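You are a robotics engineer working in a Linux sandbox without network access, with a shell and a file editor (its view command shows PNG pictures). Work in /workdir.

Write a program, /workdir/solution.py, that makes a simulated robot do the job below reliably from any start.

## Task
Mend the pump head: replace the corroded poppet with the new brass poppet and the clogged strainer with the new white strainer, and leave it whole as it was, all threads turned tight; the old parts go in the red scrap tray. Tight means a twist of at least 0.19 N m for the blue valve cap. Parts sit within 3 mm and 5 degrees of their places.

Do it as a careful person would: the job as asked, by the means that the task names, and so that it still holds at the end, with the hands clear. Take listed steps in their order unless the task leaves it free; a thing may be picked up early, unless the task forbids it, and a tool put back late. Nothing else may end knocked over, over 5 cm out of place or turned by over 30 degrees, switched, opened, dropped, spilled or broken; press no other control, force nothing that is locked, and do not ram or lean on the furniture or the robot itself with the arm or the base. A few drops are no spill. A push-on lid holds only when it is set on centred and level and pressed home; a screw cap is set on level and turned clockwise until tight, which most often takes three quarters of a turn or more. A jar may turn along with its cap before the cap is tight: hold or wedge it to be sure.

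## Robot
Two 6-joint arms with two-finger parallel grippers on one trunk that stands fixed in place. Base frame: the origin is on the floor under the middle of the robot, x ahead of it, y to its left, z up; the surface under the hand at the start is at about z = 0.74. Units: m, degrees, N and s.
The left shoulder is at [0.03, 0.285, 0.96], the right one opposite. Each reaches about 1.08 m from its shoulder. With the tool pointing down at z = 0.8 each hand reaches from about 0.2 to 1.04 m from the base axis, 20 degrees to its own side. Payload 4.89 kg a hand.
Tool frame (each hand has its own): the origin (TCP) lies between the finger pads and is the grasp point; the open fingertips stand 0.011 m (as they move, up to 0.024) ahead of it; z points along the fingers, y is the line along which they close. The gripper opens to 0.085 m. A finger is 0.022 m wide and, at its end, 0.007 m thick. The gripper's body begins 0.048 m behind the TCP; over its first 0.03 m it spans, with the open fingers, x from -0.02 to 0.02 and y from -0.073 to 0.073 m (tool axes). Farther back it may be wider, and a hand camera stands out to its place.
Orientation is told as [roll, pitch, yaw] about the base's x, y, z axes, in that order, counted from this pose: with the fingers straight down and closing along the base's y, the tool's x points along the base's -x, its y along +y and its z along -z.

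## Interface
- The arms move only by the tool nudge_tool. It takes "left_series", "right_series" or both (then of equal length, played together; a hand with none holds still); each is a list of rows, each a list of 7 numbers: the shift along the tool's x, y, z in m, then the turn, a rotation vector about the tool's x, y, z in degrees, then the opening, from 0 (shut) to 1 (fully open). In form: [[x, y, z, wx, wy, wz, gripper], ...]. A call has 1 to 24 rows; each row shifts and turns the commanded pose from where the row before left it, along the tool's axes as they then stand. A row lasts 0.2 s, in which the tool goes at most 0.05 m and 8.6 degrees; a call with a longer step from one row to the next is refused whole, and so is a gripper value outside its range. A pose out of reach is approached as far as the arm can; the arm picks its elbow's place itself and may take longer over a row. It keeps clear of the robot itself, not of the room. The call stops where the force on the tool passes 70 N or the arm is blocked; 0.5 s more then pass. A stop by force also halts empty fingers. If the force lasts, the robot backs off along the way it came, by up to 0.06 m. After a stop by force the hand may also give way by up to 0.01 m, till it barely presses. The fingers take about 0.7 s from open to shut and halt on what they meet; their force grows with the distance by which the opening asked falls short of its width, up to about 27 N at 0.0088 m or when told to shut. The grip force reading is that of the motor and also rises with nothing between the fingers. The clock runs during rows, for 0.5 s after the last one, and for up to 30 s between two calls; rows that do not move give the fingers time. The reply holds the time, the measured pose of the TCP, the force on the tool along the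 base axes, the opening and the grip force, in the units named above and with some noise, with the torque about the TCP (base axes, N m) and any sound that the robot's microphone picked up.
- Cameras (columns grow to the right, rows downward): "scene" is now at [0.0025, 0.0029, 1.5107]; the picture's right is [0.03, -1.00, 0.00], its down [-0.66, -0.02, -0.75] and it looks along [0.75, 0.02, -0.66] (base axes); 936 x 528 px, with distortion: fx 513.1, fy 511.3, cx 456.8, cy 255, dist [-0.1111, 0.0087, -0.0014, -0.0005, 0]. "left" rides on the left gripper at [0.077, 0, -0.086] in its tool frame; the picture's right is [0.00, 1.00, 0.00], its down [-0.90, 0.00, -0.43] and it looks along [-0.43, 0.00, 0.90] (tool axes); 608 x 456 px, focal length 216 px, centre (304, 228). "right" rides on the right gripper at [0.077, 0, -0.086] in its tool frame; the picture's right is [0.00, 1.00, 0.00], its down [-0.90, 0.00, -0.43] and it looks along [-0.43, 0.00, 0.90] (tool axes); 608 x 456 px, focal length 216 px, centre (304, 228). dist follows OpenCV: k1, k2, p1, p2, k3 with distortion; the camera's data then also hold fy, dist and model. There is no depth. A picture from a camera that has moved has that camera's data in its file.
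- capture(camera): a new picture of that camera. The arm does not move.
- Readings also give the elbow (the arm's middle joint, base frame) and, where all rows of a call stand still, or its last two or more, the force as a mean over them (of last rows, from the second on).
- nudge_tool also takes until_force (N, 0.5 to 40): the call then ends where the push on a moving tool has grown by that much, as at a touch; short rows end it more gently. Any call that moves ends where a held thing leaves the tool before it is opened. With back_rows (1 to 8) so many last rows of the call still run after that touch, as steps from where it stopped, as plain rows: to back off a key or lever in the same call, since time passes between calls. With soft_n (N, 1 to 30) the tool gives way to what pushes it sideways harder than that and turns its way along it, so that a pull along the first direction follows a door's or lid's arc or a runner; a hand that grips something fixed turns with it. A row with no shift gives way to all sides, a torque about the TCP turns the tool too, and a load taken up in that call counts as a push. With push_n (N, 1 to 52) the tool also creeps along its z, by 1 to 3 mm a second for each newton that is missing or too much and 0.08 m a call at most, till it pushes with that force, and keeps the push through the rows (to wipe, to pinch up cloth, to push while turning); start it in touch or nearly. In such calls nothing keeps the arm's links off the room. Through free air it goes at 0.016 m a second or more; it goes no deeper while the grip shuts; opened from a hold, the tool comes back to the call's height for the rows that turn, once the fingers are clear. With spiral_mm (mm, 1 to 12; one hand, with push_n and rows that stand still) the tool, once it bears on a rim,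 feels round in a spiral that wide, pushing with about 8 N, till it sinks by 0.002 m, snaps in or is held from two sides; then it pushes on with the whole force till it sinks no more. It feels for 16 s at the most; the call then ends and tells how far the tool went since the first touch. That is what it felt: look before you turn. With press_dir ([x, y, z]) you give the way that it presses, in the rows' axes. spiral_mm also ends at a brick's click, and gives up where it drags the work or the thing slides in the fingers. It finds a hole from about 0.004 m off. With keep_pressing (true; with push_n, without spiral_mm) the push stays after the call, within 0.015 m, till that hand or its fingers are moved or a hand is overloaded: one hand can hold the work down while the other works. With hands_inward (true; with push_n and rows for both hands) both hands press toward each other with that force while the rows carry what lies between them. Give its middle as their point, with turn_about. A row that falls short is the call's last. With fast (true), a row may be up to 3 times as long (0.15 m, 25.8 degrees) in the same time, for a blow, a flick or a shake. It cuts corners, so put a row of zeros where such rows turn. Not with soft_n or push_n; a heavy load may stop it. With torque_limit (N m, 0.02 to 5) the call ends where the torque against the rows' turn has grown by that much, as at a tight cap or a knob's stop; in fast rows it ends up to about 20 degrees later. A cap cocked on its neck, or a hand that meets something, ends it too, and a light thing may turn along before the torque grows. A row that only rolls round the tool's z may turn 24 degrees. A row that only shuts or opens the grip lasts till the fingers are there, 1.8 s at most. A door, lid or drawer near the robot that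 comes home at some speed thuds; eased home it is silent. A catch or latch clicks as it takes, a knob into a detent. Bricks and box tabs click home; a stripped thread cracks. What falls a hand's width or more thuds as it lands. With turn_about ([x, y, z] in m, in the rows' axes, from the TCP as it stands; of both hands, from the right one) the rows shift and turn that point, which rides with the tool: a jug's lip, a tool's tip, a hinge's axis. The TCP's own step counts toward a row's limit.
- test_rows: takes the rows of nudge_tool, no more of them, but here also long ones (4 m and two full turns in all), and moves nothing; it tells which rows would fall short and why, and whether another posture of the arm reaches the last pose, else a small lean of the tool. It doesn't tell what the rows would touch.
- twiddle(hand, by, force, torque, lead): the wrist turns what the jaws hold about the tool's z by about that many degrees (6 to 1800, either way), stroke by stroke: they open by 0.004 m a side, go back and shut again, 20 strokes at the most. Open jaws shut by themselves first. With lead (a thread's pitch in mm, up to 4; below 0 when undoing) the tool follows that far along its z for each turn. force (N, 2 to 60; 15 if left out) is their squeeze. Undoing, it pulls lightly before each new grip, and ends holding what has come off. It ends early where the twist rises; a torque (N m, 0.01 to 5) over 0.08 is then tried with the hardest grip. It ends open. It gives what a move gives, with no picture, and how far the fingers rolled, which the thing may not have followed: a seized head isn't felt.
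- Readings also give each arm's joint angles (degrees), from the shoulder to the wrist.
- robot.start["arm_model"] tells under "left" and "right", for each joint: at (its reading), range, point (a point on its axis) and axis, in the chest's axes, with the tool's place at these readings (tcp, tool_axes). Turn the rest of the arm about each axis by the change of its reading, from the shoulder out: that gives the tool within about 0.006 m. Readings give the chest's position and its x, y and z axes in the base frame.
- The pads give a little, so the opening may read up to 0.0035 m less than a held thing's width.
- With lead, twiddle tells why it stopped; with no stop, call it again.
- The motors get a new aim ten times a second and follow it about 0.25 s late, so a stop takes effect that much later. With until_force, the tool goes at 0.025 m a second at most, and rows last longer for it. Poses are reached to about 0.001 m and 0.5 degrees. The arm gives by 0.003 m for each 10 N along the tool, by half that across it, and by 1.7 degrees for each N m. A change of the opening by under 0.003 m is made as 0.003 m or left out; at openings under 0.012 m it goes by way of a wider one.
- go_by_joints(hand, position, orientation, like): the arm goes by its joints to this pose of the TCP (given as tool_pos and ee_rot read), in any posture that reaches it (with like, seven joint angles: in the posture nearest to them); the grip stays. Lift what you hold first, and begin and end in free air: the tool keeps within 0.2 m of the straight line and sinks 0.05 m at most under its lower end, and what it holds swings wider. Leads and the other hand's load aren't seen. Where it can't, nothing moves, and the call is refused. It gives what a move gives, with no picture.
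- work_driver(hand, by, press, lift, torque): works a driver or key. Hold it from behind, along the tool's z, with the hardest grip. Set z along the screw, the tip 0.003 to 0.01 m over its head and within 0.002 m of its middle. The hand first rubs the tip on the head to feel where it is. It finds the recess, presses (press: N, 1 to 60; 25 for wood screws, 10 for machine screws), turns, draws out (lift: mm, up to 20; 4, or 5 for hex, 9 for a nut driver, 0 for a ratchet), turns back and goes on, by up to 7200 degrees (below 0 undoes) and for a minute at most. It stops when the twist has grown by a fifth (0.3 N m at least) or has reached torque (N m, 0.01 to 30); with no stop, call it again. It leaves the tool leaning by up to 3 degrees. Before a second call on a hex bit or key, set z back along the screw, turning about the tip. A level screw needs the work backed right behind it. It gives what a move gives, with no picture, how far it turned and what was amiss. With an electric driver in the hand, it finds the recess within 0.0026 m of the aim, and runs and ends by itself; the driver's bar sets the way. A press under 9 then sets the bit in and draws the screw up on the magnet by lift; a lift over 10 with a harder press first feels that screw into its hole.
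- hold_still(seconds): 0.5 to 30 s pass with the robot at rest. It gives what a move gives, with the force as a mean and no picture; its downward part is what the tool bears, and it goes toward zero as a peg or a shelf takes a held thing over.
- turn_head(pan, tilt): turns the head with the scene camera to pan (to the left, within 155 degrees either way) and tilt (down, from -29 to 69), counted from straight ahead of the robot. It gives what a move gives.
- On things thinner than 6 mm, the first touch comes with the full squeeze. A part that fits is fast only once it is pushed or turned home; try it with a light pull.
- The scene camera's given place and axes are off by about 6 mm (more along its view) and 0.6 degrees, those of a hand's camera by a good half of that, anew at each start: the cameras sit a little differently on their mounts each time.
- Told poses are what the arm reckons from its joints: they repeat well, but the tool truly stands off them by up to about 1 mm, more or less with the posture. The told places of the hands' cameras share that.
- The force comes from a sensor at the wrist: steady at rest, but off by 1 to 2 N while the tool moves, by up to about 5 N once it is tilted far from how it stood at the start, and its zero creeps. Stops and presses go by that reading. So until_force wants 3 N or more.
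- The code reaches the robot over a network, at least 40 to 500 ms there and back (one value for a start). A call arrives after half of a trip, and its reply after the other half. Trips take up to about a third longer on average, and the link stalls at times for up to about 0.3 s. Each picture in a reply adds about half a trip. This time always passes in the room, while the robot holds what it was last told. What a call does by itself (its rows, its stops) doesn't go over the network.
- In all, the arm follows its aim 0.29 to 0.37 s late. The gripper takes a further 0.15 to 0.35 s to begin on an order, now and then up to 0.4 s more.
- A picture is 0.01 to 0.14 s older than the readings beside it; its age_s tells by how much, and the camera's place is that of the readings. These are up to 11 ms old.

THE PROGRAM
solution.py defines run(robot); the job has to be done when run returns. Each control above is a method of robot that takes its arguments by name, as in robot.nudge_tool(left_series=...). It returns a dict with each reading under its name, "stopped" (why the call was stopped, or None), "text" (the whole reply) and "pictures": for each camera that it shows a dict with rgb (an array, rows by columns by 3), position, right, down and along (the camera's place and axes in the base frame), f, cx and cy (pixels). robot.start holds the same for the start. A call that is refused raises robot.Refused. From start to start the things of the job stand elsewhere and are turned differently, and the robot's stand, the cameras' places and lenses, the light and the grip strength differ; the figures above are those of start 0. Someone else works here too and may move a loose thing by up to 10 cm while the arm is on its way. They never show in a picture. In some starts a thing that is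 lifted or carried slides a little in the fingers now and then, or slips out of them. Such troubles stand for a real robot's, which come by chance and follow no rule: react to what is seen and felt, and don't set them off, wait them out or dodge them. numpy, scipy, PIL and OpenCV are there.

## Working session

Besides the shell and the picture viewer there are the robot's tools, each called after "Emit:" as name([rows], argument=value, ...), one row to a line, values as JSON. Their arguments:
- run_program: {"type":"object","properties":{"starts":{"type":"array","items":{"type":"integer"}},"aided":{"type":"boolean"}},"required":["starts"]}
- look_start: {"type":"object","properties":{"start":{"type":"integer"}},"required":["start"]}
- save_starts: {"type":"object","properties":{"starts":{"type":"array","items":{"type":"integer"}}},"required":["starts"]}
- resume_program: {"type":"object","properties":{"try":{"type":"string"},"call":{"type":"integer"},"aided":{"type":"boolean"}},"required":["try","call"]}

Start 0 reads:
t: 0.0
left_tool_pos: [0.5319, 0.1774, 1.1587]
left_ee_rot: [0.2, 0.1, -0.1]
left_contact_force: [0.0, 0.0, 0.0]
left_torque: [0.0, 0.0, 0.0]
left_opening: 0.0853
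left_grasp_force: 0.1
left_joint angles: [12.6, 3.0, 0.0, 84.6, 87.4, 90.1, 12.5]
left_elbow: [0.0801, 0.4081, 1.384]
right_tool_pos: [0.6302, -0.2804, 1.0896]
right_ee_rot: [0.0, 0.0, 0.0]
right_contact_force: [0.0, 0.0, 0.0]
right_torque: [0.0, 0.0, 0.0]
right_opening: 0.0853
right_grasp_force: 0.1
right_joint angles: [0.6, 11.1, 0.0, 85.5, 96.7, 90.0, 0.5]
right_elbow: [0.142, -0.412, 1.3769]
chest position: [0.0, 0.0, 0.9601]
chest axes: [[1.0, -0.0002, 0.0], [0.0002, 1.0, 0.0], [0.0, 0.0, 1.0]]
head pan, tilt: [1.9, 41.2]
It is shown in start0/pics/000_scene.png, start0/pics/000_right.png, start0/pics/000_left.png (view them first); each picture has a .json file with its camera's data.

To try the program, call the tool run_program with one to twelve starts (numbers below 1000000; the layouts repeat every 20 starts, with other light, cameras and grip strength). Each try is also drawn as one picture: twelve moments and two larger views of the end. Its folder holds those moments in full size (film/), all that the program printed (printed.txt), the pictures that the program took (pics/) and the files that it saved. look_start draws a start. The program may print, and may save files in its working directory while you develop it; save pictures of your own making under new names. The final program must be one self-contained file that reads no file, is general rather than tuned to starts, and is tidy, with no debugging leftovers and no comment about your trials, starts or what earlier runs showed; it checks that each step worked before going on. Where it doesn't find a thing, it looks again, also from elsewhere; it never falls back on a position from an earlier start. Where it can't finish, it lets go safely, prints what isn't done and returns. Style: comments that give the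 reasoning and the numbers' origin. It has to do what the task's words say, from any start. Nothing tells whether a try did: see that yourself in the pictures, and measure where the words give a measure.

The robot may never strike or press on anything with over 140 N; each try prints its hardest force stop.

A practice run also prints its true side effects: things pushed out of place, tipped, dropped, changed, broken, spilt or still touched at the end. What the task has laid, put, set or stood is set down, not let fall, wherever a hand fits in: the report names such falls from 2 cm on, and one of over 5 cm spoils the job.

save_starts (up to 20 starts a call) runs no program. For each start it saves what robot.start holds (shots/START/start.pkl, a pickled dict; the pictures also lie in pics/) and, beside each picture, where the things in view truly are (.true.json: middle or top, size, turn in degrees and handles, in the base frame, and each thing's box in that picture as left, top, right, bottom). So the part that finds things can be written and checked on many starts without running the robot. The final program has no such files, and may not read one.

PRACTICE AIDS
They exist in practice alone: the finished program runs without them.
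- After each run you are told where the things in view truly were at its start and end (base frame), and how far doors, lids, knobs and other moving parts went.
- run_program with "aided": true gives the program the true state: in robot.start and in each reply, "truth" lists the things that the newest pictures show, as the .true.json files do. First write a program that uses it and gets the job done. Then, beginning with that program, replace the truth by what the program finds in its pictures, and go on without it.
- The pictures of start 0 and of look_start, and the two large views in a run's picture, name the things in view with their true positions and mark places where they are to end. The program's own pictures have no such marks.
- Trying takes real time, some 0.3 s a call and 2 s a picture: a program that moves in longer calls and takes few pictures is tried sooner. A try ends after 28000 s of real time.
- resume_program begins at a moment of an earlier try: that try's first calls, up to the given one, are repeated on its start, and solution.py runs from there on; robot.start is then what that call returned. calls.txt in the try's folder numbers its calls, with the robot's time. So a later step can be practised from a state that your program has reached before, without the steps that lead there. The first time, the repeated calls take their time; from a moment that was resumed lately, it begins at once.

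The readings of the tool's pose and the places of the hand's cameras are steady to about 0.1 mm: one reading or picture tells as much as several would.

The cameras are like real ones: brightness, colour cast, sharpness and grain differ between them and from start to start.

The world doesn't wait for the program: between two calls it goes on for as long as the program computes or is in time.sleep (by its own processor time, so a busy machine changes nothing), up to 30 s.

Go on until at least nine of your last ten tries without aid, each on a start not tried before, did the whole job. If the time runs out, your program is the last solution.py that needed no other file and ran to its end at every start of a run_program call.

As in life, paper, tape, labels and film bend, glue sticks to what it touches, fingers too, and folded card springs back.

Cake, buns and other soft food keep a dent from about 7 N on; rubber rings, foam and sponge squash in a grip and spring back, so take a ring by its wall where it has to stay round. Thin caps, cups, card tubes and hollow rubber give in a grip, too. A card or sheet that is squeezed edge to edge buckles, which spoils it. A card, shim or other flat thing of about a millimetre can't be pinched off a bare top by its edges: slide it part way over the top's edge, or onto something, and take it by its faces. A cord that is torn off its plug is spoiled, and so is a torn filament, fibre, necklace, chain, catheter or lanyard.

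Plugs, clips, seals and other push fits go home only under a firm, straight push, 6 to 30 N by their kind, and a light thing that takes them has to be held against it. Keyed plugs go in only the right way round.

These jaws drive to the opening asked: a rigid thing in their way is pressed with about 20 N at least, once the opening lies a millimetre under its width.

```bash
cd /workdir; ls -laR . | head -50; cat start0/pics/*.json; python3 -c "import numpy, scipy, cv2, PIL; print(numpy.__version__, scipy.__version__, cv2.__version__, PIL.__version__)"; nproc; free -g
```

```text
.:
total 16
drwxr-xr-x  4 agent agent 4096 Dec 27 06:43 .
drwxr-xr-x 22 root  root  4096 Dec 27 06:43 ..
drwxr-xr-x  2 agent agent 4096 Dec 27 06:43 pics
drwxr-xr-x  3 agent agent 4096 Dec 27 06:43 start0

./pics:
total 8
drwxr-xr-x 2 agent agent 4096 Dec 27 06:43 .
drwxr-xr-x 4 agent agent 4096 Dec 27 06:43 ..

./start0:
total 12
drwxr-xr-x 3 agent agent 4096 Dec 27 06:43 .
drwxr-xr-x 4 agent agent 4096 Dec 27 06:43 ..
drwxr-xr-x 2 agent agent 4096 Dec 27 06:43 pics

./start0/pics:
total 1372
drwxr-xr-x 2 agent agent   4096 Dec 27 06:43 .
drwxr-xr-x 3 agent agent   4096 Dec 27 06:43 ..
-rw-r--r-- 1 agent agent    194 Jan  1  1970 000_left.json
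-rw-r--r-- 1 agent agent 423035 Jan  1  1970 000_left.png
-rw-r--r-- 1 agent agent    194 Jan  1  1970 000_right.json
-rw-r--r-- 1 agent agent 302599 Jan  1  1970 000_right.png
-rw-r--r-- 1 agent agent    277 Jan  1  1970 000_scene.json
-rw-r--r-- 1 agent agent 655294 Jan  1  1970 000_scene.png
{"position": [0.4552, 0.1768, 1.2456], "right": [0.0032, 1.0, 0.004], "down": [0.9033, -0.0045, 0.4288], "along": [0.4288, 0.0022, -0.9033], "f": 216.4, "cx": 304.0, "cy": 228.0, "age_s": 0.086}{"position": [0.5531, -0.2802, 1.176], "right": [0.001, 1.0, 0.0012], "down": [0.9022, -0.0014, 0.4314], "along": [0.4314, 0.0006, -0.9022], "f": 216.4, "cx": 304.0, "cy": 228.0, "age_s": 0.117}{"position": [0.0025, 0.0029, 1.5107], "right": [0.0321, -0.9995, 0.0], "down": [-0.6584, -0.0211, -0.7523], "along": [0.752, 0.0241, -0.6588], "f": 513.1, "cx": 456.8, "cy": 255.0, "fy": 511.3, "dist": [-0.1111, 0.0087, -0.0014, -0.0005, 0], "model": "radial", "age_s": 0.084}2.3.5 1.16.1 4.12.0 12.3.0
2
               total        used        free      shared  buff/cache   available
Mem:               3           0           3           0           0           3
Swap:              0           0           0
```

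View /workdir/start0/pics/000_scene.png

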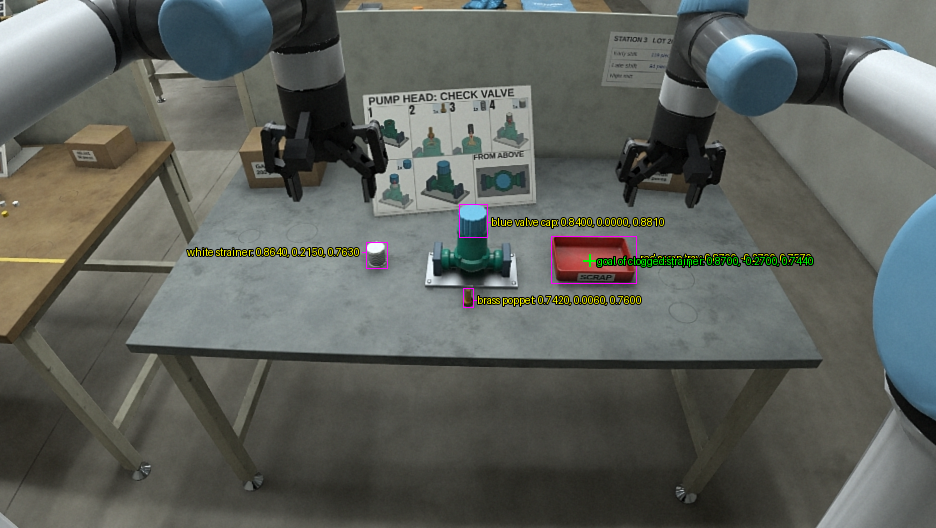

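View /workdir/start0/pics/000_right.png

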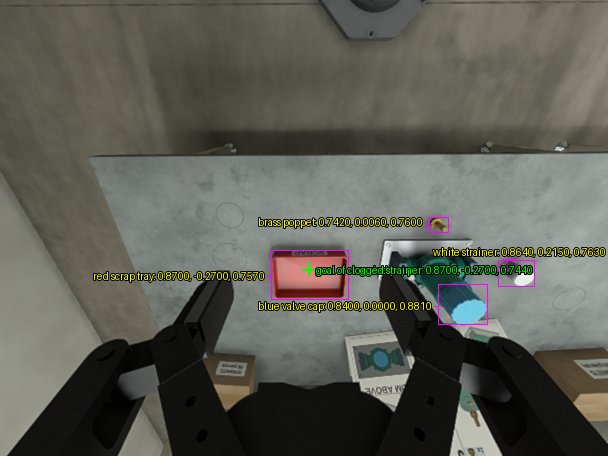

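View /workdir/start0/pics/000_left.png

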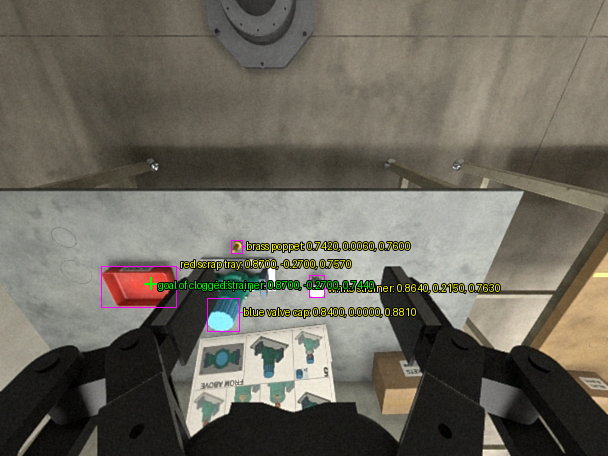

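Emit:
save_starts(starts=[0,1,2,3,4,5,6,7,8,9,10,11,12,13,14,15,16,17,18,19])

```text
shots/0: start.pkl, pics/000_scene.true.json, pics/000_right.true.json, pics/000_left.true.json
shots/1: start.pkl, pics/000_scene.true.json, pics/000_right.true.json, pics/000_left.true.json
shots/2: start.pkl, pics/000_scene.true.json, pics/000_right.true.json, pics/000_left.true.json
shots/3: start.pkl, pics/000_scene.true.json, pics/000_right.true.json, pics/000_left.true.json
shots/4: start.pkl, pics/000_scene.true.json, pics/000_right.true.json, pics/000_left.true.json
shots/5: start.pkl, pics/000_scene.true.json, pics/000_right.true.json, pics/000_left.true.json
shots/6: start.pkl, pics/000_scene.true.json, pics/000_right.true.json, pics/000_left.true.json
shots/7: start.pkl, pics/000_scene.true.json, pics/000_right.true.json, pics/000_left.true.json
shots/8: start.pkl, pics/000_scene.true.json, pics/000_right.true.json, pics/000_left.true.json
shots/9: start.pkl, pics/000_scene.true.json, pics/000_right.true.json, pics/000_left.true.json
shots/10: start.pkl, pics/000_scene.true.json, pics/000_right.true.json, pics/000_left.true.json
shots/11: start.pkl, pics/000_scene.true.json, pics/000_right.true.json, pics/000_left.true.json
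shots/12: start.pkl, pics/000_scene.true.json, pics/000_right.true.json, pics/000_left.true.json
shots/13: start.pkl, pics/000_scene.true.json, pics/000_right.true.json, pics/000_left.true.json
shots/14: start.pkl, pics/000_scene.true.json, pics/000_right.true.json, pics/000_left.true.json
shots/15: start.pkl, pics/000_scene.true.json, pics/000_right.true.json, pics/000_left.true.json
shots/16: start.pkl, pics/000_scene.true.json, pics/000_right.true.json, pics/000_left.true.json
shots/17: start.pkl, pics/000_scene.true.json, pics/000_right.true.json, pics/000_left.true.json
shots/18: start.pkl, pics/000_scene.true.json, pics/000_right.true.json, pics/000_left.true.json
shots/19: start.pkl, pics/000_scene.true.json, pics/000_right.true.json, pics/000_left.true.json
```

```bash
cd /workdir; python3 -c "
from PIL import Image
im=Image.open('start0/pics/000_scene.png').crop((350,75,550,315)).resize((1000,1200),Image.LANCZOS); im.save('/tmp/a.png')"
```

```text
(no output)
```

View /tmp/a.png

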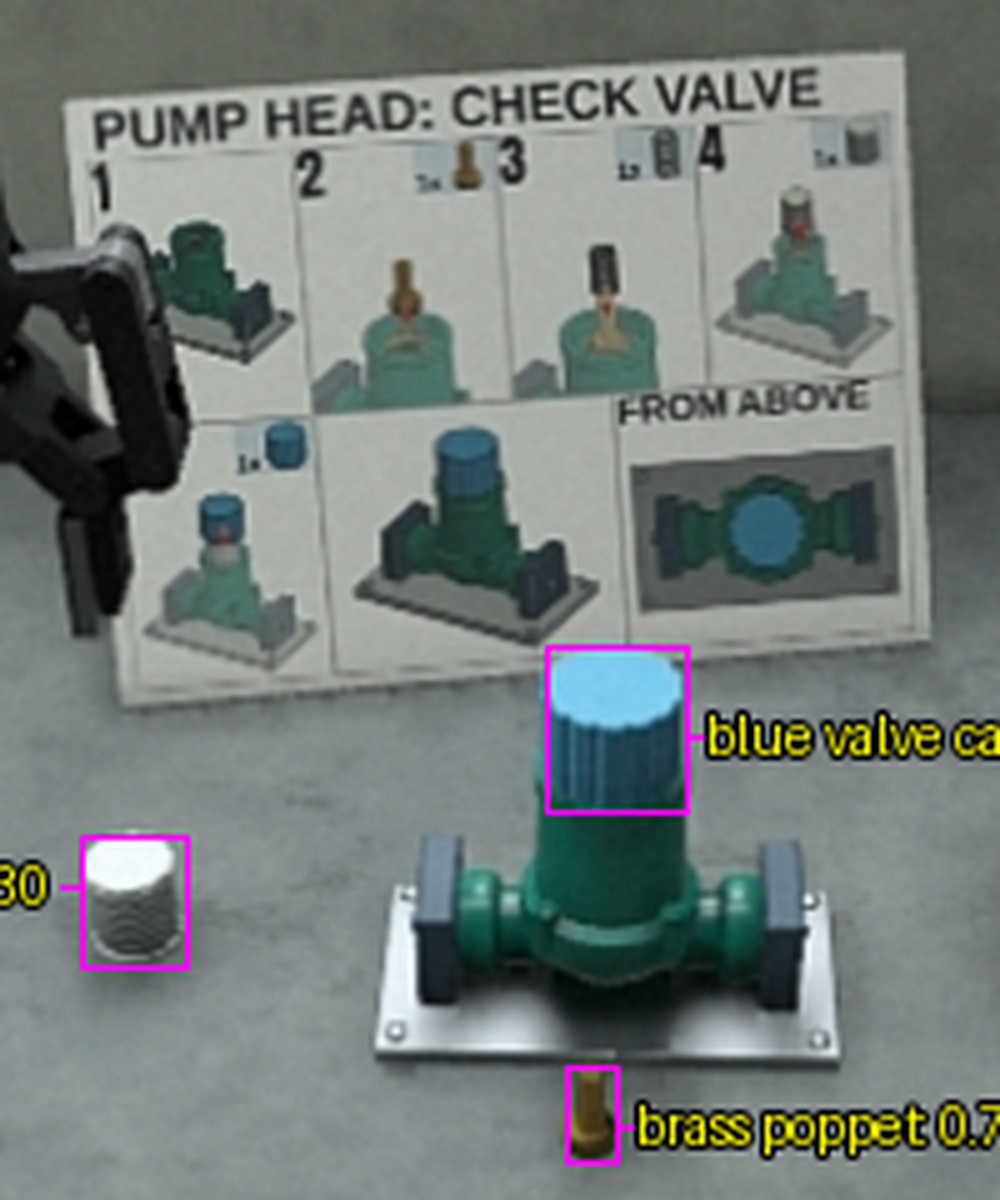

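```bash
cd /workdir; cat shots/0/pics/000_scene.true.json; echo; python3 -c "
import pickle, json
d=pickle.load(open('shots/0/start.pkl','rb'))
for k,v in d.items():
    if k=='pictures':
        for c,p in v.items(): print(c,{a:(b if a!='rgb' else b.shape) for a,b in p.items()})
    else: print(k,repr(v))
"
```

```text
{"time_s": 0.0, "things": [{"name": "brass poppet", "centre": [0.742, 0.006, 0.76], "size": [0.023, 0.023, 0.04], "yaw": -29.0, "tilt": 0, "foot_top_z": [0.74, 0.78], "box": [463, 288, 473, 307]}, {"name": "white strainer", "centre": [0.864, 0.215, 0.763], "size": [0.04, 0.04, 0.047], "yaw": -144.0, "tilt": 0, "foot_top_z": [0.74, 0.787], "box": [366, 242, 387, 268]}, {"name": "blue valve cap", "centre": [0.84, 0.0, 0.881], "size": [0.058, 0.058, 0.049], "yaw": -90.0, "tilt": 0, "foot_top_z": [0.856, 0.905], "box": [459, 204, 487, 237]}, {"name": "red scrap tray", "top": [0.87, -0.27, 0.744], "size": [0.156, 0.106], "yaw": -90.0}, {"name": "red scrap tray", "centre": [0.87, -0.27, 0.757], "size": [0.17, 0.12, 0.035], "yaw": -90.0, "tilt": 0, "foot_top_z": [0.74, 0.775], "box": [551, 236, 636, 283]}]}
stopped None
text 't: 0.0\nleft_tool_pos: [0.5319, 0.1774, 1.1587]\nleft_ee_rot: [0.2, 0.1, -0.1]\nleft_contact_force: [0.0, 0.0, 0.0]\nleft_torque: [0.0, 0.0, 0.0]\nleft_opening: 0.0853\nleft_grasp_force: 0.1\nleft_joint angles: [12.6, 3.0, 0.0, 84.6, 87.4, 90.1, 12.5]\nleft_elbow: [0.0801, 0.4081, 1.384]\nright_tool_pos: [0.6302, -0.2804, 1.0896]\nright_ee_rot: [0.0, 0.0, 0.0]\nright_contact_force: [0.0, 0.0, 0.0]\nright_torque: [0.0, 0.0, 0.0]\nright_opening: 0.0853\nright_grasp_force: 0.1\nright_joint angles: [0.6, 11.1, 0.0, 85.5, 96.7, 90.0, 0.5]\nright_elbow: [0.142, -0.412, 1.3769]\nchest position: [0.0, 0.0, 0.9601]\nchest axes: [[1.0, -0.0002, 0.0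], [0.0002, 1.0, 0.0], [0.0, 0.0, 1.0]]\nhead pan, tilt: [1.9, 41.2]'
t 0.0
left_tool_pos [0.5319, 0.1774, 1.1587]
left_ee_rot [0.2, 0.1, -0.1]
left_contact_force [0.0, 0.0, 0.0]
left_torque [0.0, 0.0, 0.0]
left_opening 0.0853
left_grasp_force 0.1
left_joint angles [12.6, 3.0, 0.0, 84.6, 87.4, 90.1, 12.5]
left_elbow [0.0801, 0.4081, 1.384]
right_tool_pos [0.6302, -0.2804, 1.0896]
right_ee_rot [0.0, 0.0, 0.0]
right_contact_force [0.0, 0.0, 0.0]
right_torque [0.0, 0.0, 0.0]
right_opening 0.0853
right_grasp_force 0.1
right_joint angles [0.6, 11.1, 0.0, 85.5, 96.7, 90.0, 0.5]
right_elbow [0.142, -0.412, 1.3769]
chest position [0.0, 0.0, 0.9601]
chest axes [[1.0, -0.0002, 0.0], [0.0002, 1.0, 0.0], [0.0, 0.0, 1.0]]
head pan, tilt [1.9, 41.2]
scene {'position': array([0.0025, 0.0029, 1.5107]), 'right': array([ 0.0321, -0.9995,  0.    ]), 'down': array([-0.6584, -0.0211, -0.7523]), 'along': array([ 0.752 ,  0.0241, -0.6588]), 'f': 513.1, 'cx': 456.8, 'cy': 255.0, 'fy': 511.3, 'dist': array([-0.1111,  0.0087, -0.0014, -0.0005,  0.    ]), 'model': 'radial', 'age_s': 0.084, 'rgb': (528, 936, 3)}
right {'position': array([ 0.5531, -0.2802,  1.176 ]), 'right': array([0.001 , 1.    , 0.0012]), 'down': array([ 0.9022, -0.0014,  0.4314]), 'along': array([ 4.314e-01,  6.000e-04, -9.022e-01]), 'f': 216.4, 'cx': 304.0, 'cy': 228.0, 'age_s': 0.117, 'rgb': (456, 608, 3)}
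left {'position': array([0.4552, 0.1768, 1.2456]), 'right': array([0.0032, 1.    , 0.004 ]), 'down': array([ 0.9033, -0.0045,  0.4288]), 'along': array([ 0.4288,  0.0022, -0.9033]), 'f': 216.4, 'cx': 304.0, 'cy': 228.0, 'age_s': 0.086, 'rgb': (456, 608, 3)}
arm_model {'left': {'at': [12.64, 3.01, 0.0, 84.55, 87.4, 90.14, 12.53], 'range': [[-170.0, 170.0], [-95.0, 112.0], [0.0, 0.0], [2.0, 164.0], [-66.0, 273.0], [-170.0, 170.0], [-175.0, 175.0]], 'point': [[0.06, 0.42, 0.0], [0.0298, 0.2853, 0.0], [0.0298, 0.2853, 0.0], [0.0802, 0.4083, 0.4244], [0.4624, 0.3226, 0.4411], [0.4346, 0.1987, 0.4411], [0.532, 0.1771, 0.3408]], 'axis': [[0.0, 0.0, -1.0], [0.2188, 0.9758, 0.0], [0.0, 0.0, 0.0], [0.2188, 0.9758, 0.0], [-0.2188, -0.9758, 0.0], [0.9758, -0.2188, -0.0029], [0.0022, -0.0031, 1.0]], 'slides': [False, False, False, False, False, False, False], 'tcp': [0.5316, 0.1775, 0.1988], 'tool_axes': [[-1.0, 0.002, 0.0022], [0.002, 1.0, 0.0031], [-0.0022, 0.0031, -1.0]]}, 'right': {'at': [0.55, 11.13, 0.0, 85.51, 96.68, 89.98, 0.54], 'range': [[-170.0, 170.0], [-95.0, 112.0], [0.0, 0.0], [2.0, 164.0], [-66.0, 273.0], [-170.0, 170.0], [-175.0, 175.0]], 'point': [[0.06, -0.42, 0.0], [0.0587, -0.282, 0.0], [0.0587, -0.282, 0.0], [0.142, -0.4122, 0.417], [0.5313, -0.4084, 0.3717], [0.5301, -0.2814, 0.3717], [0.6301, -0.2805, 0.2717]], 'axis': [[0.0, 0.0, 1.0], [-0.0097, 1.0, 0.0], [0.0, 0.0, 0.0], [-0.0097, 1.0, 0.0], [0.0097, -1.0, 0.0], [-1.0, -0.0097, -0.0007], [0.0007, 0.0003, -1.0]], 'slides': [False, False, False, False, False, False, False], 'tcp': [0.6302, -0.2804, 0.1297], 'tool_axes': [[-1.0, -0.0002, -0.0007], [-0.0002, 1.0, 0.0003], [0.0007, 0.0003, -1.0]]}}
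```

```bash
cd /workdir; python3 -c "
from PIL import Image
for k in range(0,20,10):
    W=Image.new('RGB',(936*2,528*5))
    for i in range(10):
        W.paste(Image.open(f'shots/{k+i}/pics/000_scene.png'),((i%2)*936,(i//2)*528))
    W.resize((1404,1980)).save(f'/tmp/m{k}.png')
"
```

```text
(no output)
```

View /tmp/m0.png

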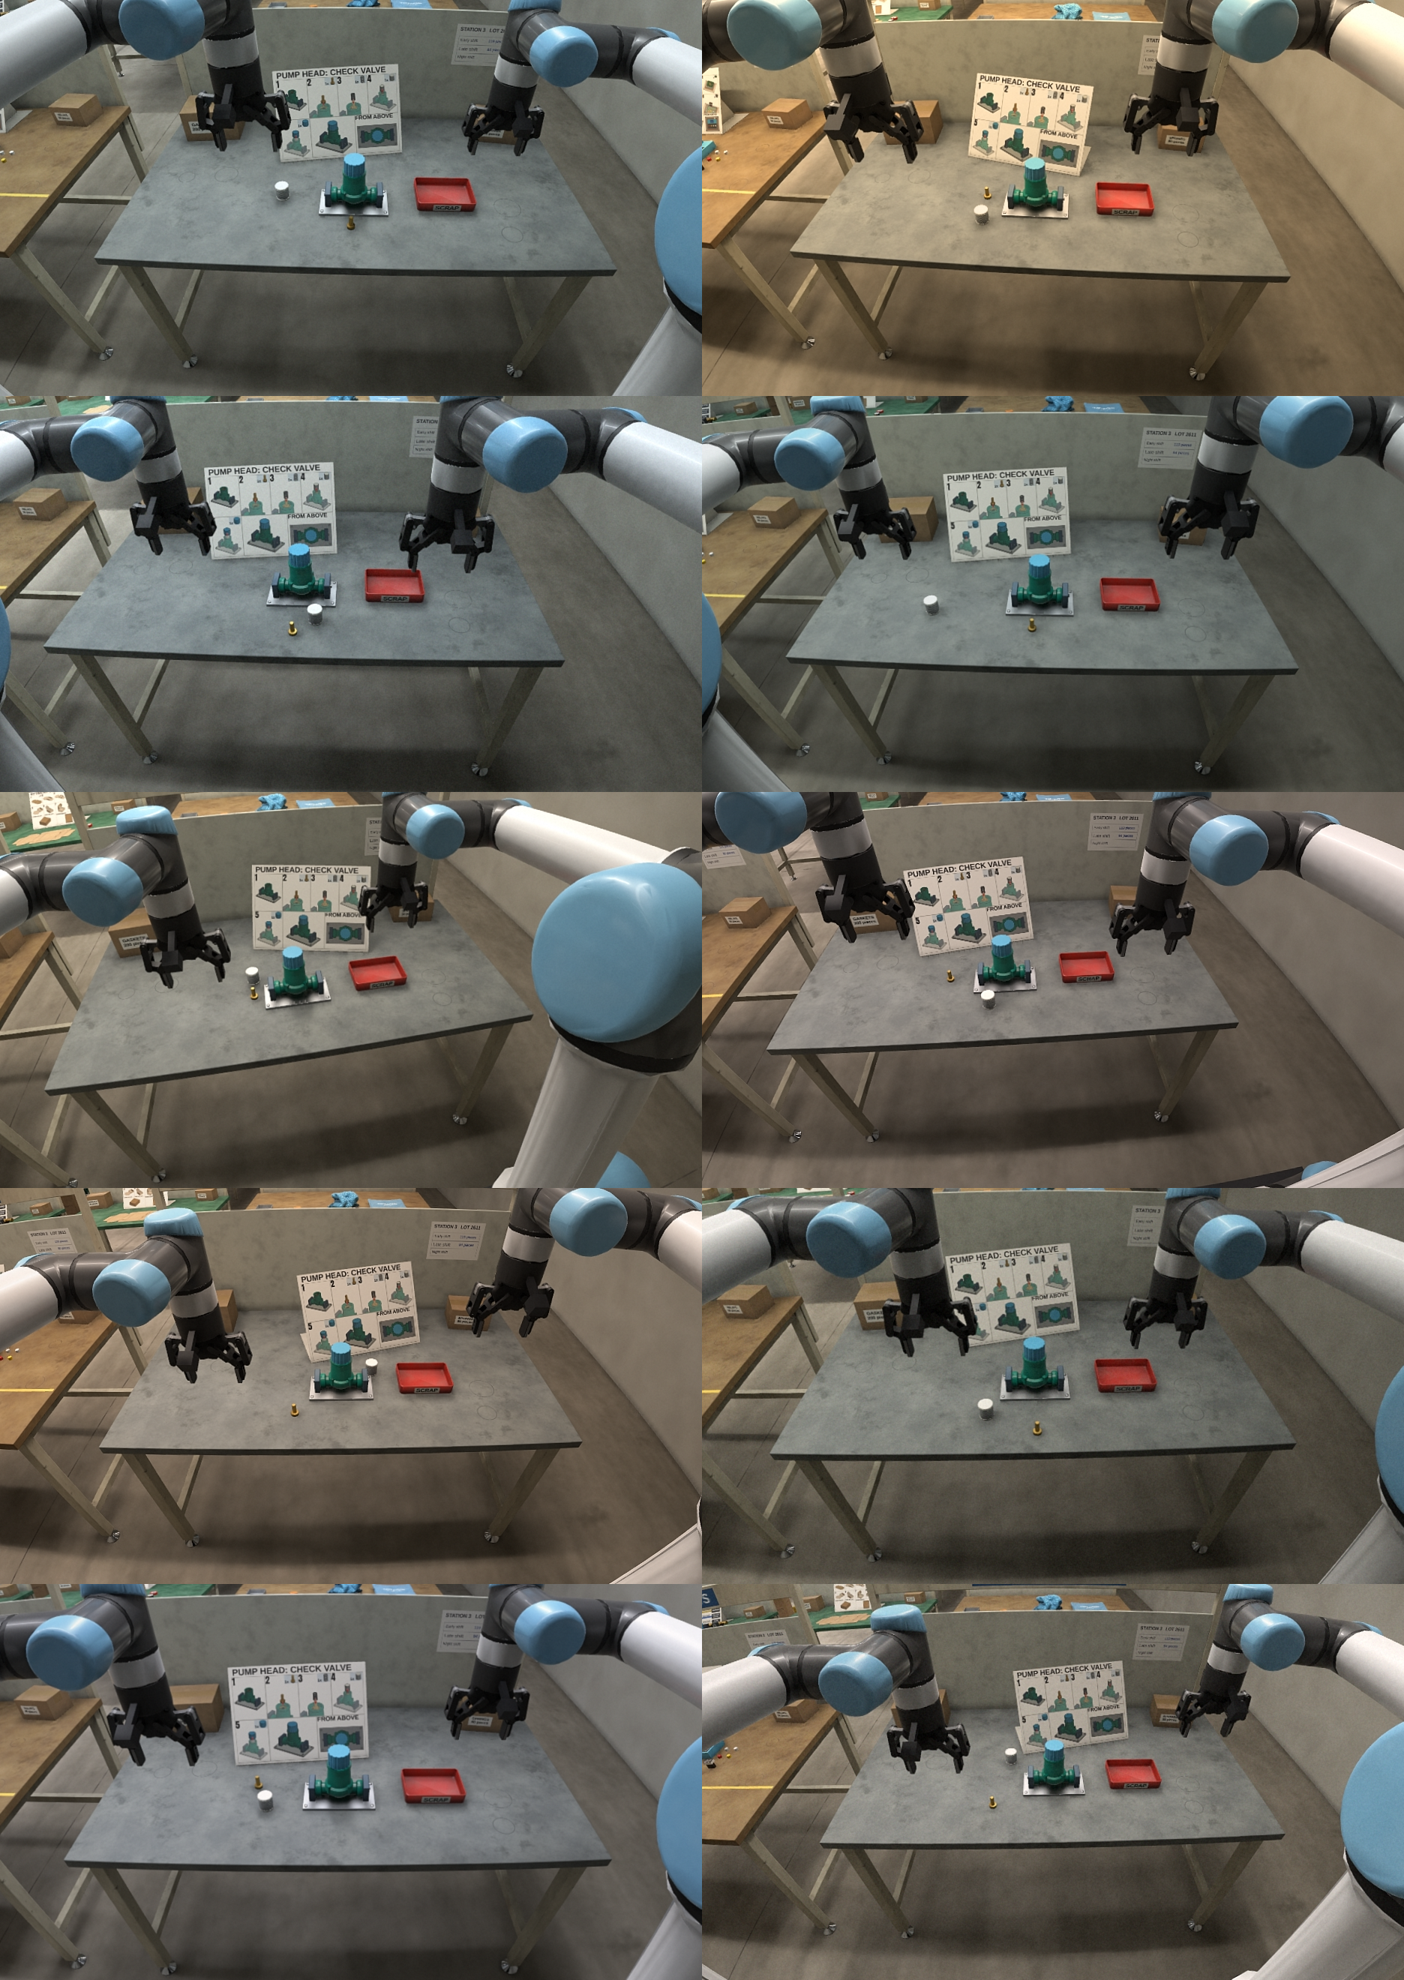

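View /tmp/m10.png

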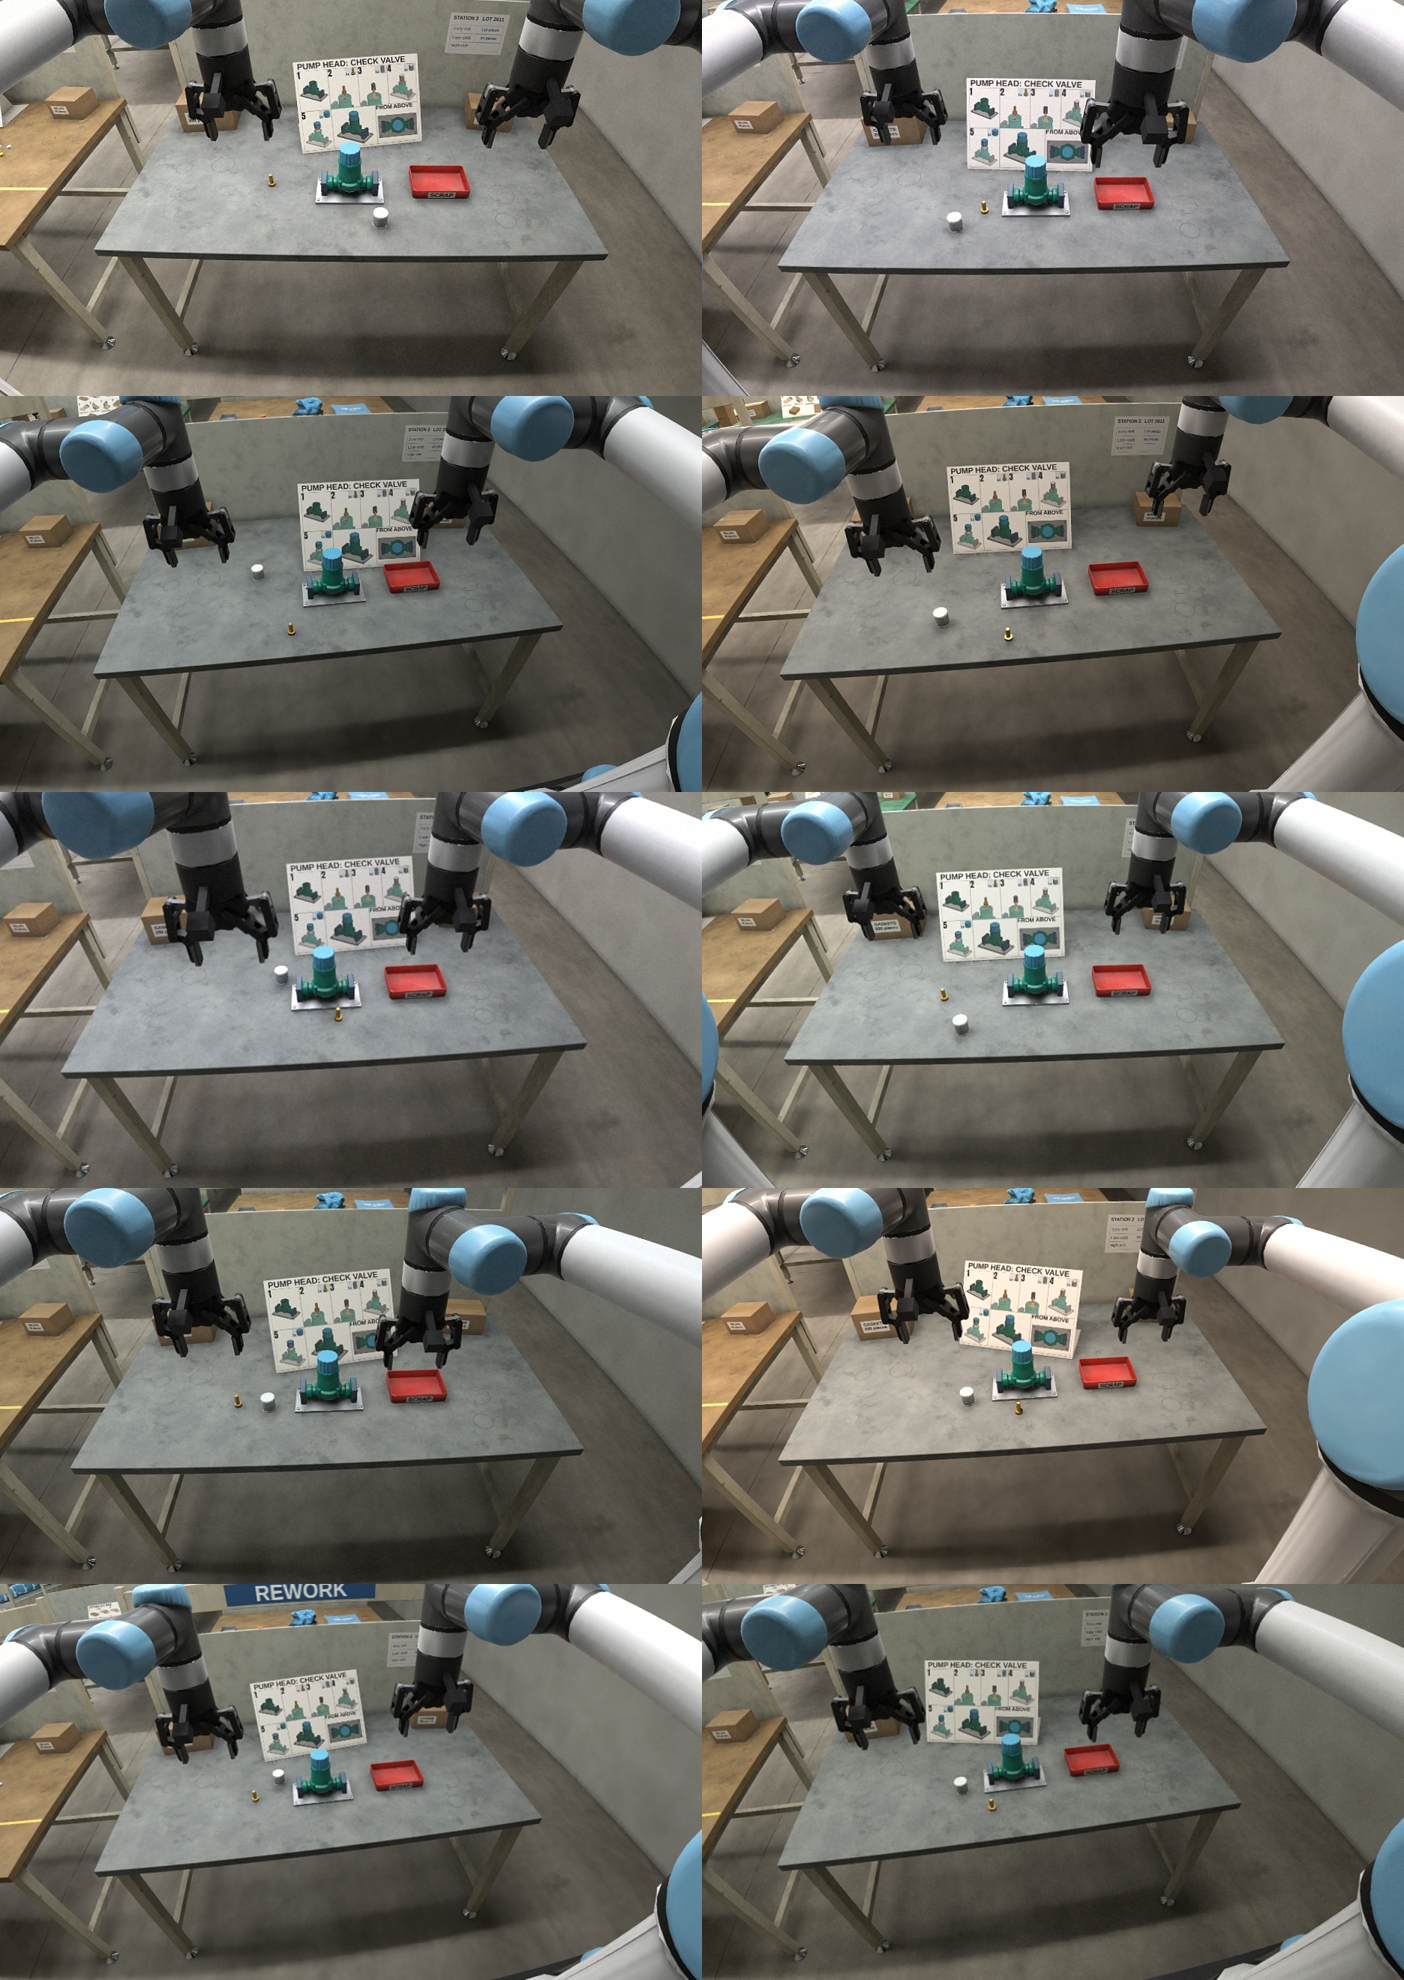

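```bash
cd /workdir; python3 -c "
import json,pickle
for i in range(20):
    T={}
    for c in ['scene','left','right']:
        for t in json.load(open(f'shots/{i}/pics/000_{c}.true.json'))['things']:
            if 'centre' in t: T[t['name']]=t
    d=pickle.load(open(f'shots/{i}/start.pkl','rb'))
    print(i,' | '.join(f\"{n.split()[-1]} {t['centre']} {t['size'] if i<3 else ''} {t['yaw']}\" for n,t in T.items()), d['left_tool_pos'], d['right_tool_pos'], d['right_ee_rot'], d['chest position'])
"
```

```text
0 poppet [0.742, 0.006, 0.76] [0.023, 0.023, 0.04] -29.0 | strainer [0.864, 0.215, 0.763] [0.04, 0.04, 0.047] -144.0 | cap [0.84, 0.0, 0.881] [0.058, 0.058, 0.049] -90.0 | tray [0.87, -0.27, 0.757] [0.17, 0.12, 0.035] -90.0 [0.5319, 0.1774, 1.1587] [0.6302, -0.2804, 1.0896] [0.0, 0.0, 0.0] [0.0, 0.0, 0.9601]
1 poppet [0.873, 0.259, 0.76] [0.023, 0.023, 0.04] 50.0 | strainer [0.766, 0.254, 0.763] [0.04, 0.04, 0.047] -147.0 | cap [0.84, 0.1, 0.881] [0.058, 0.058, 0.049] -90.0 [0.4694, 0.3062, 1.1792] [0.5379, -0.1572, 1.1647] [0.0, 0.0, 0.0] [0.0, 0.0001, 0.9601]
2 poppet [0.732, 0.16, 0.76] [0.023, 0.023, 0.04] 56.0 | strainer [0.781, 0.103, 0.763] [0.04, 0.04, 0.047] 72.0 | cap [0.89, 0.15, 0.881] [0.058, 0.058, 0.049] -90.0 [0.6007, 0.3244, 1.1024] [0.5414, -0.1457, 1.1171] [0.0, 0.0, 0.0] [-0.0, -0.0001, 0.9601]
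3 poppet [0.733, 0.068, 0.76]  -102.0 | strainer [0.799, 0.37, 0.763]  96.0 | cap [0.84, 0.05, 0.881]  -90.0 [0.5888, 0.3433, 1.1022] [0.5111, -0.2305, 1.1693] [0.0, 0.0, 0.0] [-0.0002, -0.0, 0.9597]
4 poppet [0.849, 0.082, 0.76]  -12.0 | strainer [0.928, 0.082, 0.763]  -63.0 | cap [0.84, -0.05, 0.881]  -90.0 | tray [0.87, -0.32, 0.757]  -90.0 [0.5403, 0.148, 1.0877] [0.6349, -0.2618, 1.0942] [0.1, 0.1, 0.2] [-0.0001, 0.0001, 0.9599]
5 poppet [0.858, 0.23, 0.76]  -49.0 | strainer [0.734, 0.099, 0.763]  -177.0 | cap [0.84, 0.05, 0.881]  -90.0 [0.5077, 0.2374, 1.17] [0.5054, -0.2422, 1.1095] [0.0, -0.1, 0.0] [0.0002, 0.0, 0.9599]
6 poppet [0.731, 0.139, 0.76]  -141.0 | strainer [0.919, -0.102, 0.763]  -41.0 | cap [0.84, 0.0, 0.881]  -90.0 [0.5072, 0.238, 1.0832] [0.5472, -0.2991, 1.1552] [0.0, 0.0, -0.1] [0.0, -0.0002, 0.9598]
7 poppet [0.665, -0.004, 0.76]  114.0 | strainer [0.73, 0.133, 0.763]  137.0 | cap [0.84, 0.0, 0.881]  -90.0 | tray [0.87, -0.27, 0.757]  -90.0 [0.535, 0.1679, 1.116] [0.59, -0.2386, 1.0843] [0.0, 0.0, 0.0] [-0.0001, -0.0, 0.96]
8 poppet [0.884, 0.236, 0.76]  8.0 | strainer [0.799, 0.2, 0.763]  32.0 | cap [0.84, 0.0, 0.881]  -90.0 | tray [0.87, -0.27, 0.757]  -90.0 [0.5319, 0.2912, 1.115] [0.6273, -0.2679, 1.1017] [0.0, 0.1, -0.1] [-0.0002, -0.0001, 0.9601]
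9 poppet [0.744, 0.143, 0.76]  54.0 | strainer [0.967, 0.096, 0.763]  -10.0 | cap [0.84, -0.05, 0.881]  -90.0 [0.523, 0.2027, 1.0863] [0.6005, -0.362, 1.1132] [-0.2, -0.3, 0.1] [0.0, -0.0, 0.9599]
10 poppet [0.871, 0.24, 0.76]  -47.0 | strainer [0.71, -0.084, 0.763]  -89.0 | cap [0.84, 0.0, 0.881]  -90.0 [0.5296, 0.1844, 1.1612] [0.4933, -0.2663, 1.1747] [0.0, 0.0, 0.0] [0.0001, -0.0001, 0.9601]
11 poppet [0.81, 0.152, 0.76]  -95.0 | strainer [0.742, 0.226, 0.763]  176.0 | cap [0.84, 0.0, 0.881]  -90.0 [0.596, 0.2319, 1.1372] [0.4539, -0.1386, 1.1895] [0.0, -0.1, 0.0] [-0.0, 0.0001, 0.9597]
12 poppet [0.686, 0.04, 0.76]  128.0 | strainer [0.952, 0.145, 0.763]  143.0 | cap [0.84, -0.1, 0.881]  -90.0 [0.5322, 0.1762, 1.1446] [0.4905, -0.2728, 1.1728] [0.1, 0.0, -0.1] [-0.0001, -0.0001, 0.9601]
13 poppet [0.671, 0.031, 0.76]  11.0 | strainer [0.748, 0.218, 0.763]  -143.0 | cap [0.84, -0.05, 0.881]  -90.0 [0.5266, 0.1929, 1.119] [0.5763, -0.3183, 1.1689] [0.0, 0.1, -0.1] [-0.0001, -0.0001, 0.9602]
14 poppet [0.747, -0.032, 0.76]  -51.0 | strainer [0.923, 0.131, 0.763]  147.0 | cap [0.84, 0.0, 0.881]  -90.0 [0.4555, 0.1337, 1.1865] [0.5251, -0.196, 1.1348] [0.0, 0.0, 0.0] [0.0001, -0.0001, 0.9599]
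15 poppet [0.827, 0.28, 0.76]  -13.0 | strainer [0.694, 0.208, 0.763]  -100.0 | cap [0.84, 0.0, 0.881]  -90.0 [0.6084, 0.2754, 1.1251] [0.5985, -0.2075, 1.1288] [0.0, 0.0, 0.0] [-0.0003, -0.0002, 0.9598]
16 poppet [0.827, 0.272, 0.76]  169.0 | strainer [0.81, 0.177, 0.763]  96.0 | cap [0.84, 0.0, 0.881]  -90.0 [0.5257, 0.194, 1.1574] [0.5378, -0.1581, 1.1058] [0.1, -0.1, -0.1] [-0.0, -0.0001, 0.9599]
17 poppet [0.735, 0.02, 0.76]  34.0 | strainer [0.79, 0.172, 0.763]  -16.0 | cap [0.84, 0.0, 0.881]  -90.0 | tray [0.87, -0.27, 0.757]  -90.0 [0.5377, 0.1581, 1.1585] [0.6067, -0.2627, 1.0815] [-0.1, 0.0, -0.1] [-0.0, -0.0001, 0.9599]
18 poppet [0.839, 0.178, 0.76]  96.0 | strainer [0.917, 0.095, 0.763]  146.0 | cap [0.84, -0.05, 0.881]  -90.0 [0.5317, 0.1769, 1.155] [0.5054, -0.2413, 1.1858] [0.0, 0.0, 0.0] [-0.0001, -0.0, 0.96]
19 poppet [0.718, 0.03, 0.76]  124.0 | strainer [0.81, 0.12, 0.763]  101.0 | cap [0.84, -0.05, 0.881]  -90.0 [0.5302, 0.182, 1.158] [0.5086, -0.2365, 1.1344] [-0.1, -0.1, 0.1] [-0.0002, -0.0, 0.9599]
```

```bash
mkdir -p /workdir/dev; cd /workdir; cat > dev/lib.py <<'EOF'
import numpy as np, cv2, pickle
from scipy.spatial.transform import Rotation as Rot
R0=np.diag([-1.,1,-1])
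def ori(rpy): return Rot.from_euler('xyz',rpy,degrees=True).as_matrix()@R0
class Bot:
    def __init__(s,robot):
        s.r=robot; s.last=robot.start; s.g={h:min(1,robot.start[h+'_opening']/0.085) for h in('left','right')}
        s.n=0
    def pose(s,h): return np.array(s.last[h+'_tool_pos']),ori(s.last[h+'_ee_rot'])
    def note(s,r,h,tag=''):
        s.last=r
        print(tag,'t',r['t'],h,r[h+'_tool_pos'],r[h+'_ee_rot'],'F',r[h+'_contact_force'],'T',r[h+'_torque'],'op',r[h+'_opening'],r[h+'_grasp_force'],'stop',r['stopped'],list(r.get('pictures',{})))
        ex=[l for l in r['text'].split('\n') if not l.startswith(('left_','right_','chest','head','t:'))]
        if ex: print('   ',ex)
        return r
    def move(s,h,p,rpy=None,g=None,step=0.04,hold=0,**kw):
        p0,Ra=s.pose(h); Rb=Ra if rpy is None else ori(rpy); p=np.array(p,float)
        rv=Rot.from_matrix(Ra.T@Rb).as_rotvec()
        n=max(1,int(np.ceil(max(np.linalg.norm(p-p0)/step,np.degrees(np.linalg.norm(rv))/8))))
        if g is not None: s.g[h]=g
        rows=[]
        for i in range(n):
            Ri=Ra@Rot.from_rotvec(rv*i/n).as_matrix()
            rows.append([*(Ri.T@(p-p0)/n),*np.degrees(rv/n),s.g[h]])
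        rows+=[[0]*6+[s.g[h]]]*hold
        rows=[[float(x) for x in r] for r in rows]
        for i in range(0,len(rows),24):
            r=s.note(s.r.nudge_tool(**{h+'_series':rows[i:i+24]},**kw),h,'move')
            if r['stopped']: break
        return r
    def grip(s,h,g):
        s.g[h]=g
        return s.note(s.r.nudge_tool(**{h+'_series':[[0]*6+[g]]}),h,'grip')
    def cap(s,c,name=None):
        r=s.r.capture(camera=c); p=r['pictures'][c]
        if name: pickle.dump(r,open(name+'.pkl','wb'))
        if 'truth' in r: 
            for t in r['truth']: print('    truth',t)
        return r
EOF
cat > dev/e1.py <<'EOF'
def run(robot):
    b=Bot(robot)
    print(robot.start['truth'])
    T={t['name']:t for t in robot.start['truth'] if 'centre' in t}
    c=np.array(T['blue valve cap']['centre'])
    b.move('left',[0.5,0.35,1.1],[0,0,0])
    b.move('right',[c[0]-0.05,c[1],1.05],[0,0,0]); b.cap('right','a')
    b.move('right',[c[0],c[1],0.95],[0,0,0]); b.cap('right','b')
    b.move('right',[c[0],c[1],0.888],[0,0,0],step=0.02); b.cap('right','c')
    r=b.note(robot.twiddle(hand='right',by=-720,force=30,lead=-3),'right','twiddle')
    print(r['text'])
    b.cap('right','d'); b.cap('scene','e')
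EOF
cat dev/lib.py dev/e1.py > solution.py
```

```text
(no output)
```

Emit:
run_program(starts=[0], aided=true)

```text
start 0: the program ran to its end; ended at 74 s after 10 calls; force stops 0; side effects: none; picture: runs/002_start0/film.png
truly, at the start (base frame, m): brass poppet middle [0.742, 0.006, 0.76], turned -29.0 degrees; white strainer middle [0.864, 0.215, 0.763], turned -144.0 degrees; blue valve cap middle [0.84, 0.0, 0.881], turned -90.0 degrees; red scrap tray top [0.87, -0.27, 0.744], turned -90.0 degrees; red scrap tray middle [0.87, -0.27, 0.757], turned -90.0 degrees
truly, at the end (base frame, m): brass poppet middle [0.742, 0.006, 0.76], turned -29.0 degrees; white strainer middle [0.864, 0.215, 0.763], turned -144.0 degrees; blue valve cap middle [0.84, 0.0, 0.885], turned -98.0 degrees; red scrap tray top [0.87, -0.27, 0.744], turned -90.0 degrees; red scrap tray middle [0.87, -0.27, 0.757], turned -90.0 degrees; leaflet middle [1.164, 0.058, 0.873], turned -81.0 degrees
6, 0.3503, 1.0998]
left_ee_rot: [0.1, 0.2, -0.1]
left_contact_force: [0.0, 0.4, 0.6]
left_mean force: [0.13, 0.46, 0.6]
left_torque: [-0.05, 0.0, -0.02]
left_opening: 0.0853
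left_grasp_force: 0.1
left_joint angles: [-8.4, -8.8, 0.0, 104.3, 95.4, 90.1, -8.5]
left_elbow: [-0.0032, 0.404, 1.3801]
right_tool_pos: [0.8405, 0.0003, 0.8934]
right_ee_rot: [0.2, 0.2, 170.9]
right_contact_force: [0.2, 0.2, 0.2]
right_mean force: [0.3, 0.05, 0.05]
right_torque: [-0.03, 0.03, 0.0]
right_opening: 0.0721
right_grasp_force: 0.0
right_joint angles: [19.7, 64.7, 0.0, 26.2, 91.0, 90.3, -151.2]
right_elbow: [0.4191, -0.284, 1.1419]
chest position: [0.0, 0.0, 0.9601]
chest axes: [[1.0, 0.0, 0.0], [0.0, 1.0, 0.0], [0.0, 0.0, 1.0]]
head pan, tilt: [1.9, 41.2]
fingers rolled: -711.0
strokes: 6
    truth {'name': 'brass poppet', 'centre': [0.742, 0.006, 0.76], 'size': [0.023, 0.023, 0.04], 'yaw': -29.0, 'tilt': 0, 'foot_top_z': [0.74, 0.78]}
    truth {'name': 'white strainer', 'centre': [0.864, 0.215, 0.763], 'size': [0.04, 0.04, 0.047], 'yaw': -144.0, 'tilt': 0, 'foot_top_z': [0.74, 0.787]}
    truth {'name': 'blue valve cap', 'centre': [0.84, 0.0, 0.885], 'size': [0.058, 0.058, 0.049], 'yaw': -98.0, 'tilt': 0, 'foot_top_z': [0.86, 0.909]}
    truth {'name': 'red scrap tray', 'top': [0.87, -0.27, 0.744], 'size': [0.156, 0.106], 'yaw': -90.0}
    truth {'name': 'red scrap tray', 'centre': [0.87, -0.27, 0.757], 'size': [0.17, 0.12, 0.035], 'yaw': -90.0, 'tilt': 0, 'foot_top_z': [0.74, 0.775]}
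    truth {'name': 'leaflet', 'centre': [1.164, 0.058, 0.873], 'size': [0.42, 0.193, 0.265], 'yaw': -81.0, 'tilt': 0, 'foot_top_z': [0.74, 1.005]}
    truth {'name': 'brass poppet', 'centre': [0.742, 0.006, 0.76], 'size': [0.023, 0.023, 0.04], 'yaw': -29.0, 'tilt': 0, 'foot_top_z': [0.74, 0.78]}
    truth {'name': 'white strainer', 'centre': [0.864, 0.215, 0.763], 'size': [0.04, 0.04, 0.047], 'yaw': -144.0, 'tilt': 0, 'foot_top_z': [0.74, 0.787]}
    truth {'name': 'blue valve cap', 'centre': [0.84, 0.0, 0.885], 'size': [0.058, 0.058, 0.049], 'yaw': -98.0, 'tilt': 0, 'foot_top_z': [0.86, 0.909]}
    truth {'name': 'red scrap tray', 'top': [0.87, -0.27, 0.744], 'size': [0.156, 0.106], 'yaw': -90.0}
    truth {'name': 'red scrap tray', 'centre': [0.87, -0.27, 0.757], 'size': [0.17, 0.12, 0.035], 'yaw': -90.0, 'tilt': 0, 'foot_top_z': [0.74, 0.775]}
    truth {'name': 'leaflet', 'centre': [1.164, 0.058, 0.873], 'size': [0.42, 0.193, 0.265], 'yaw': -81.0, 'tilt': 0, 'foot_top_z': [0.74, 1.005]}
```

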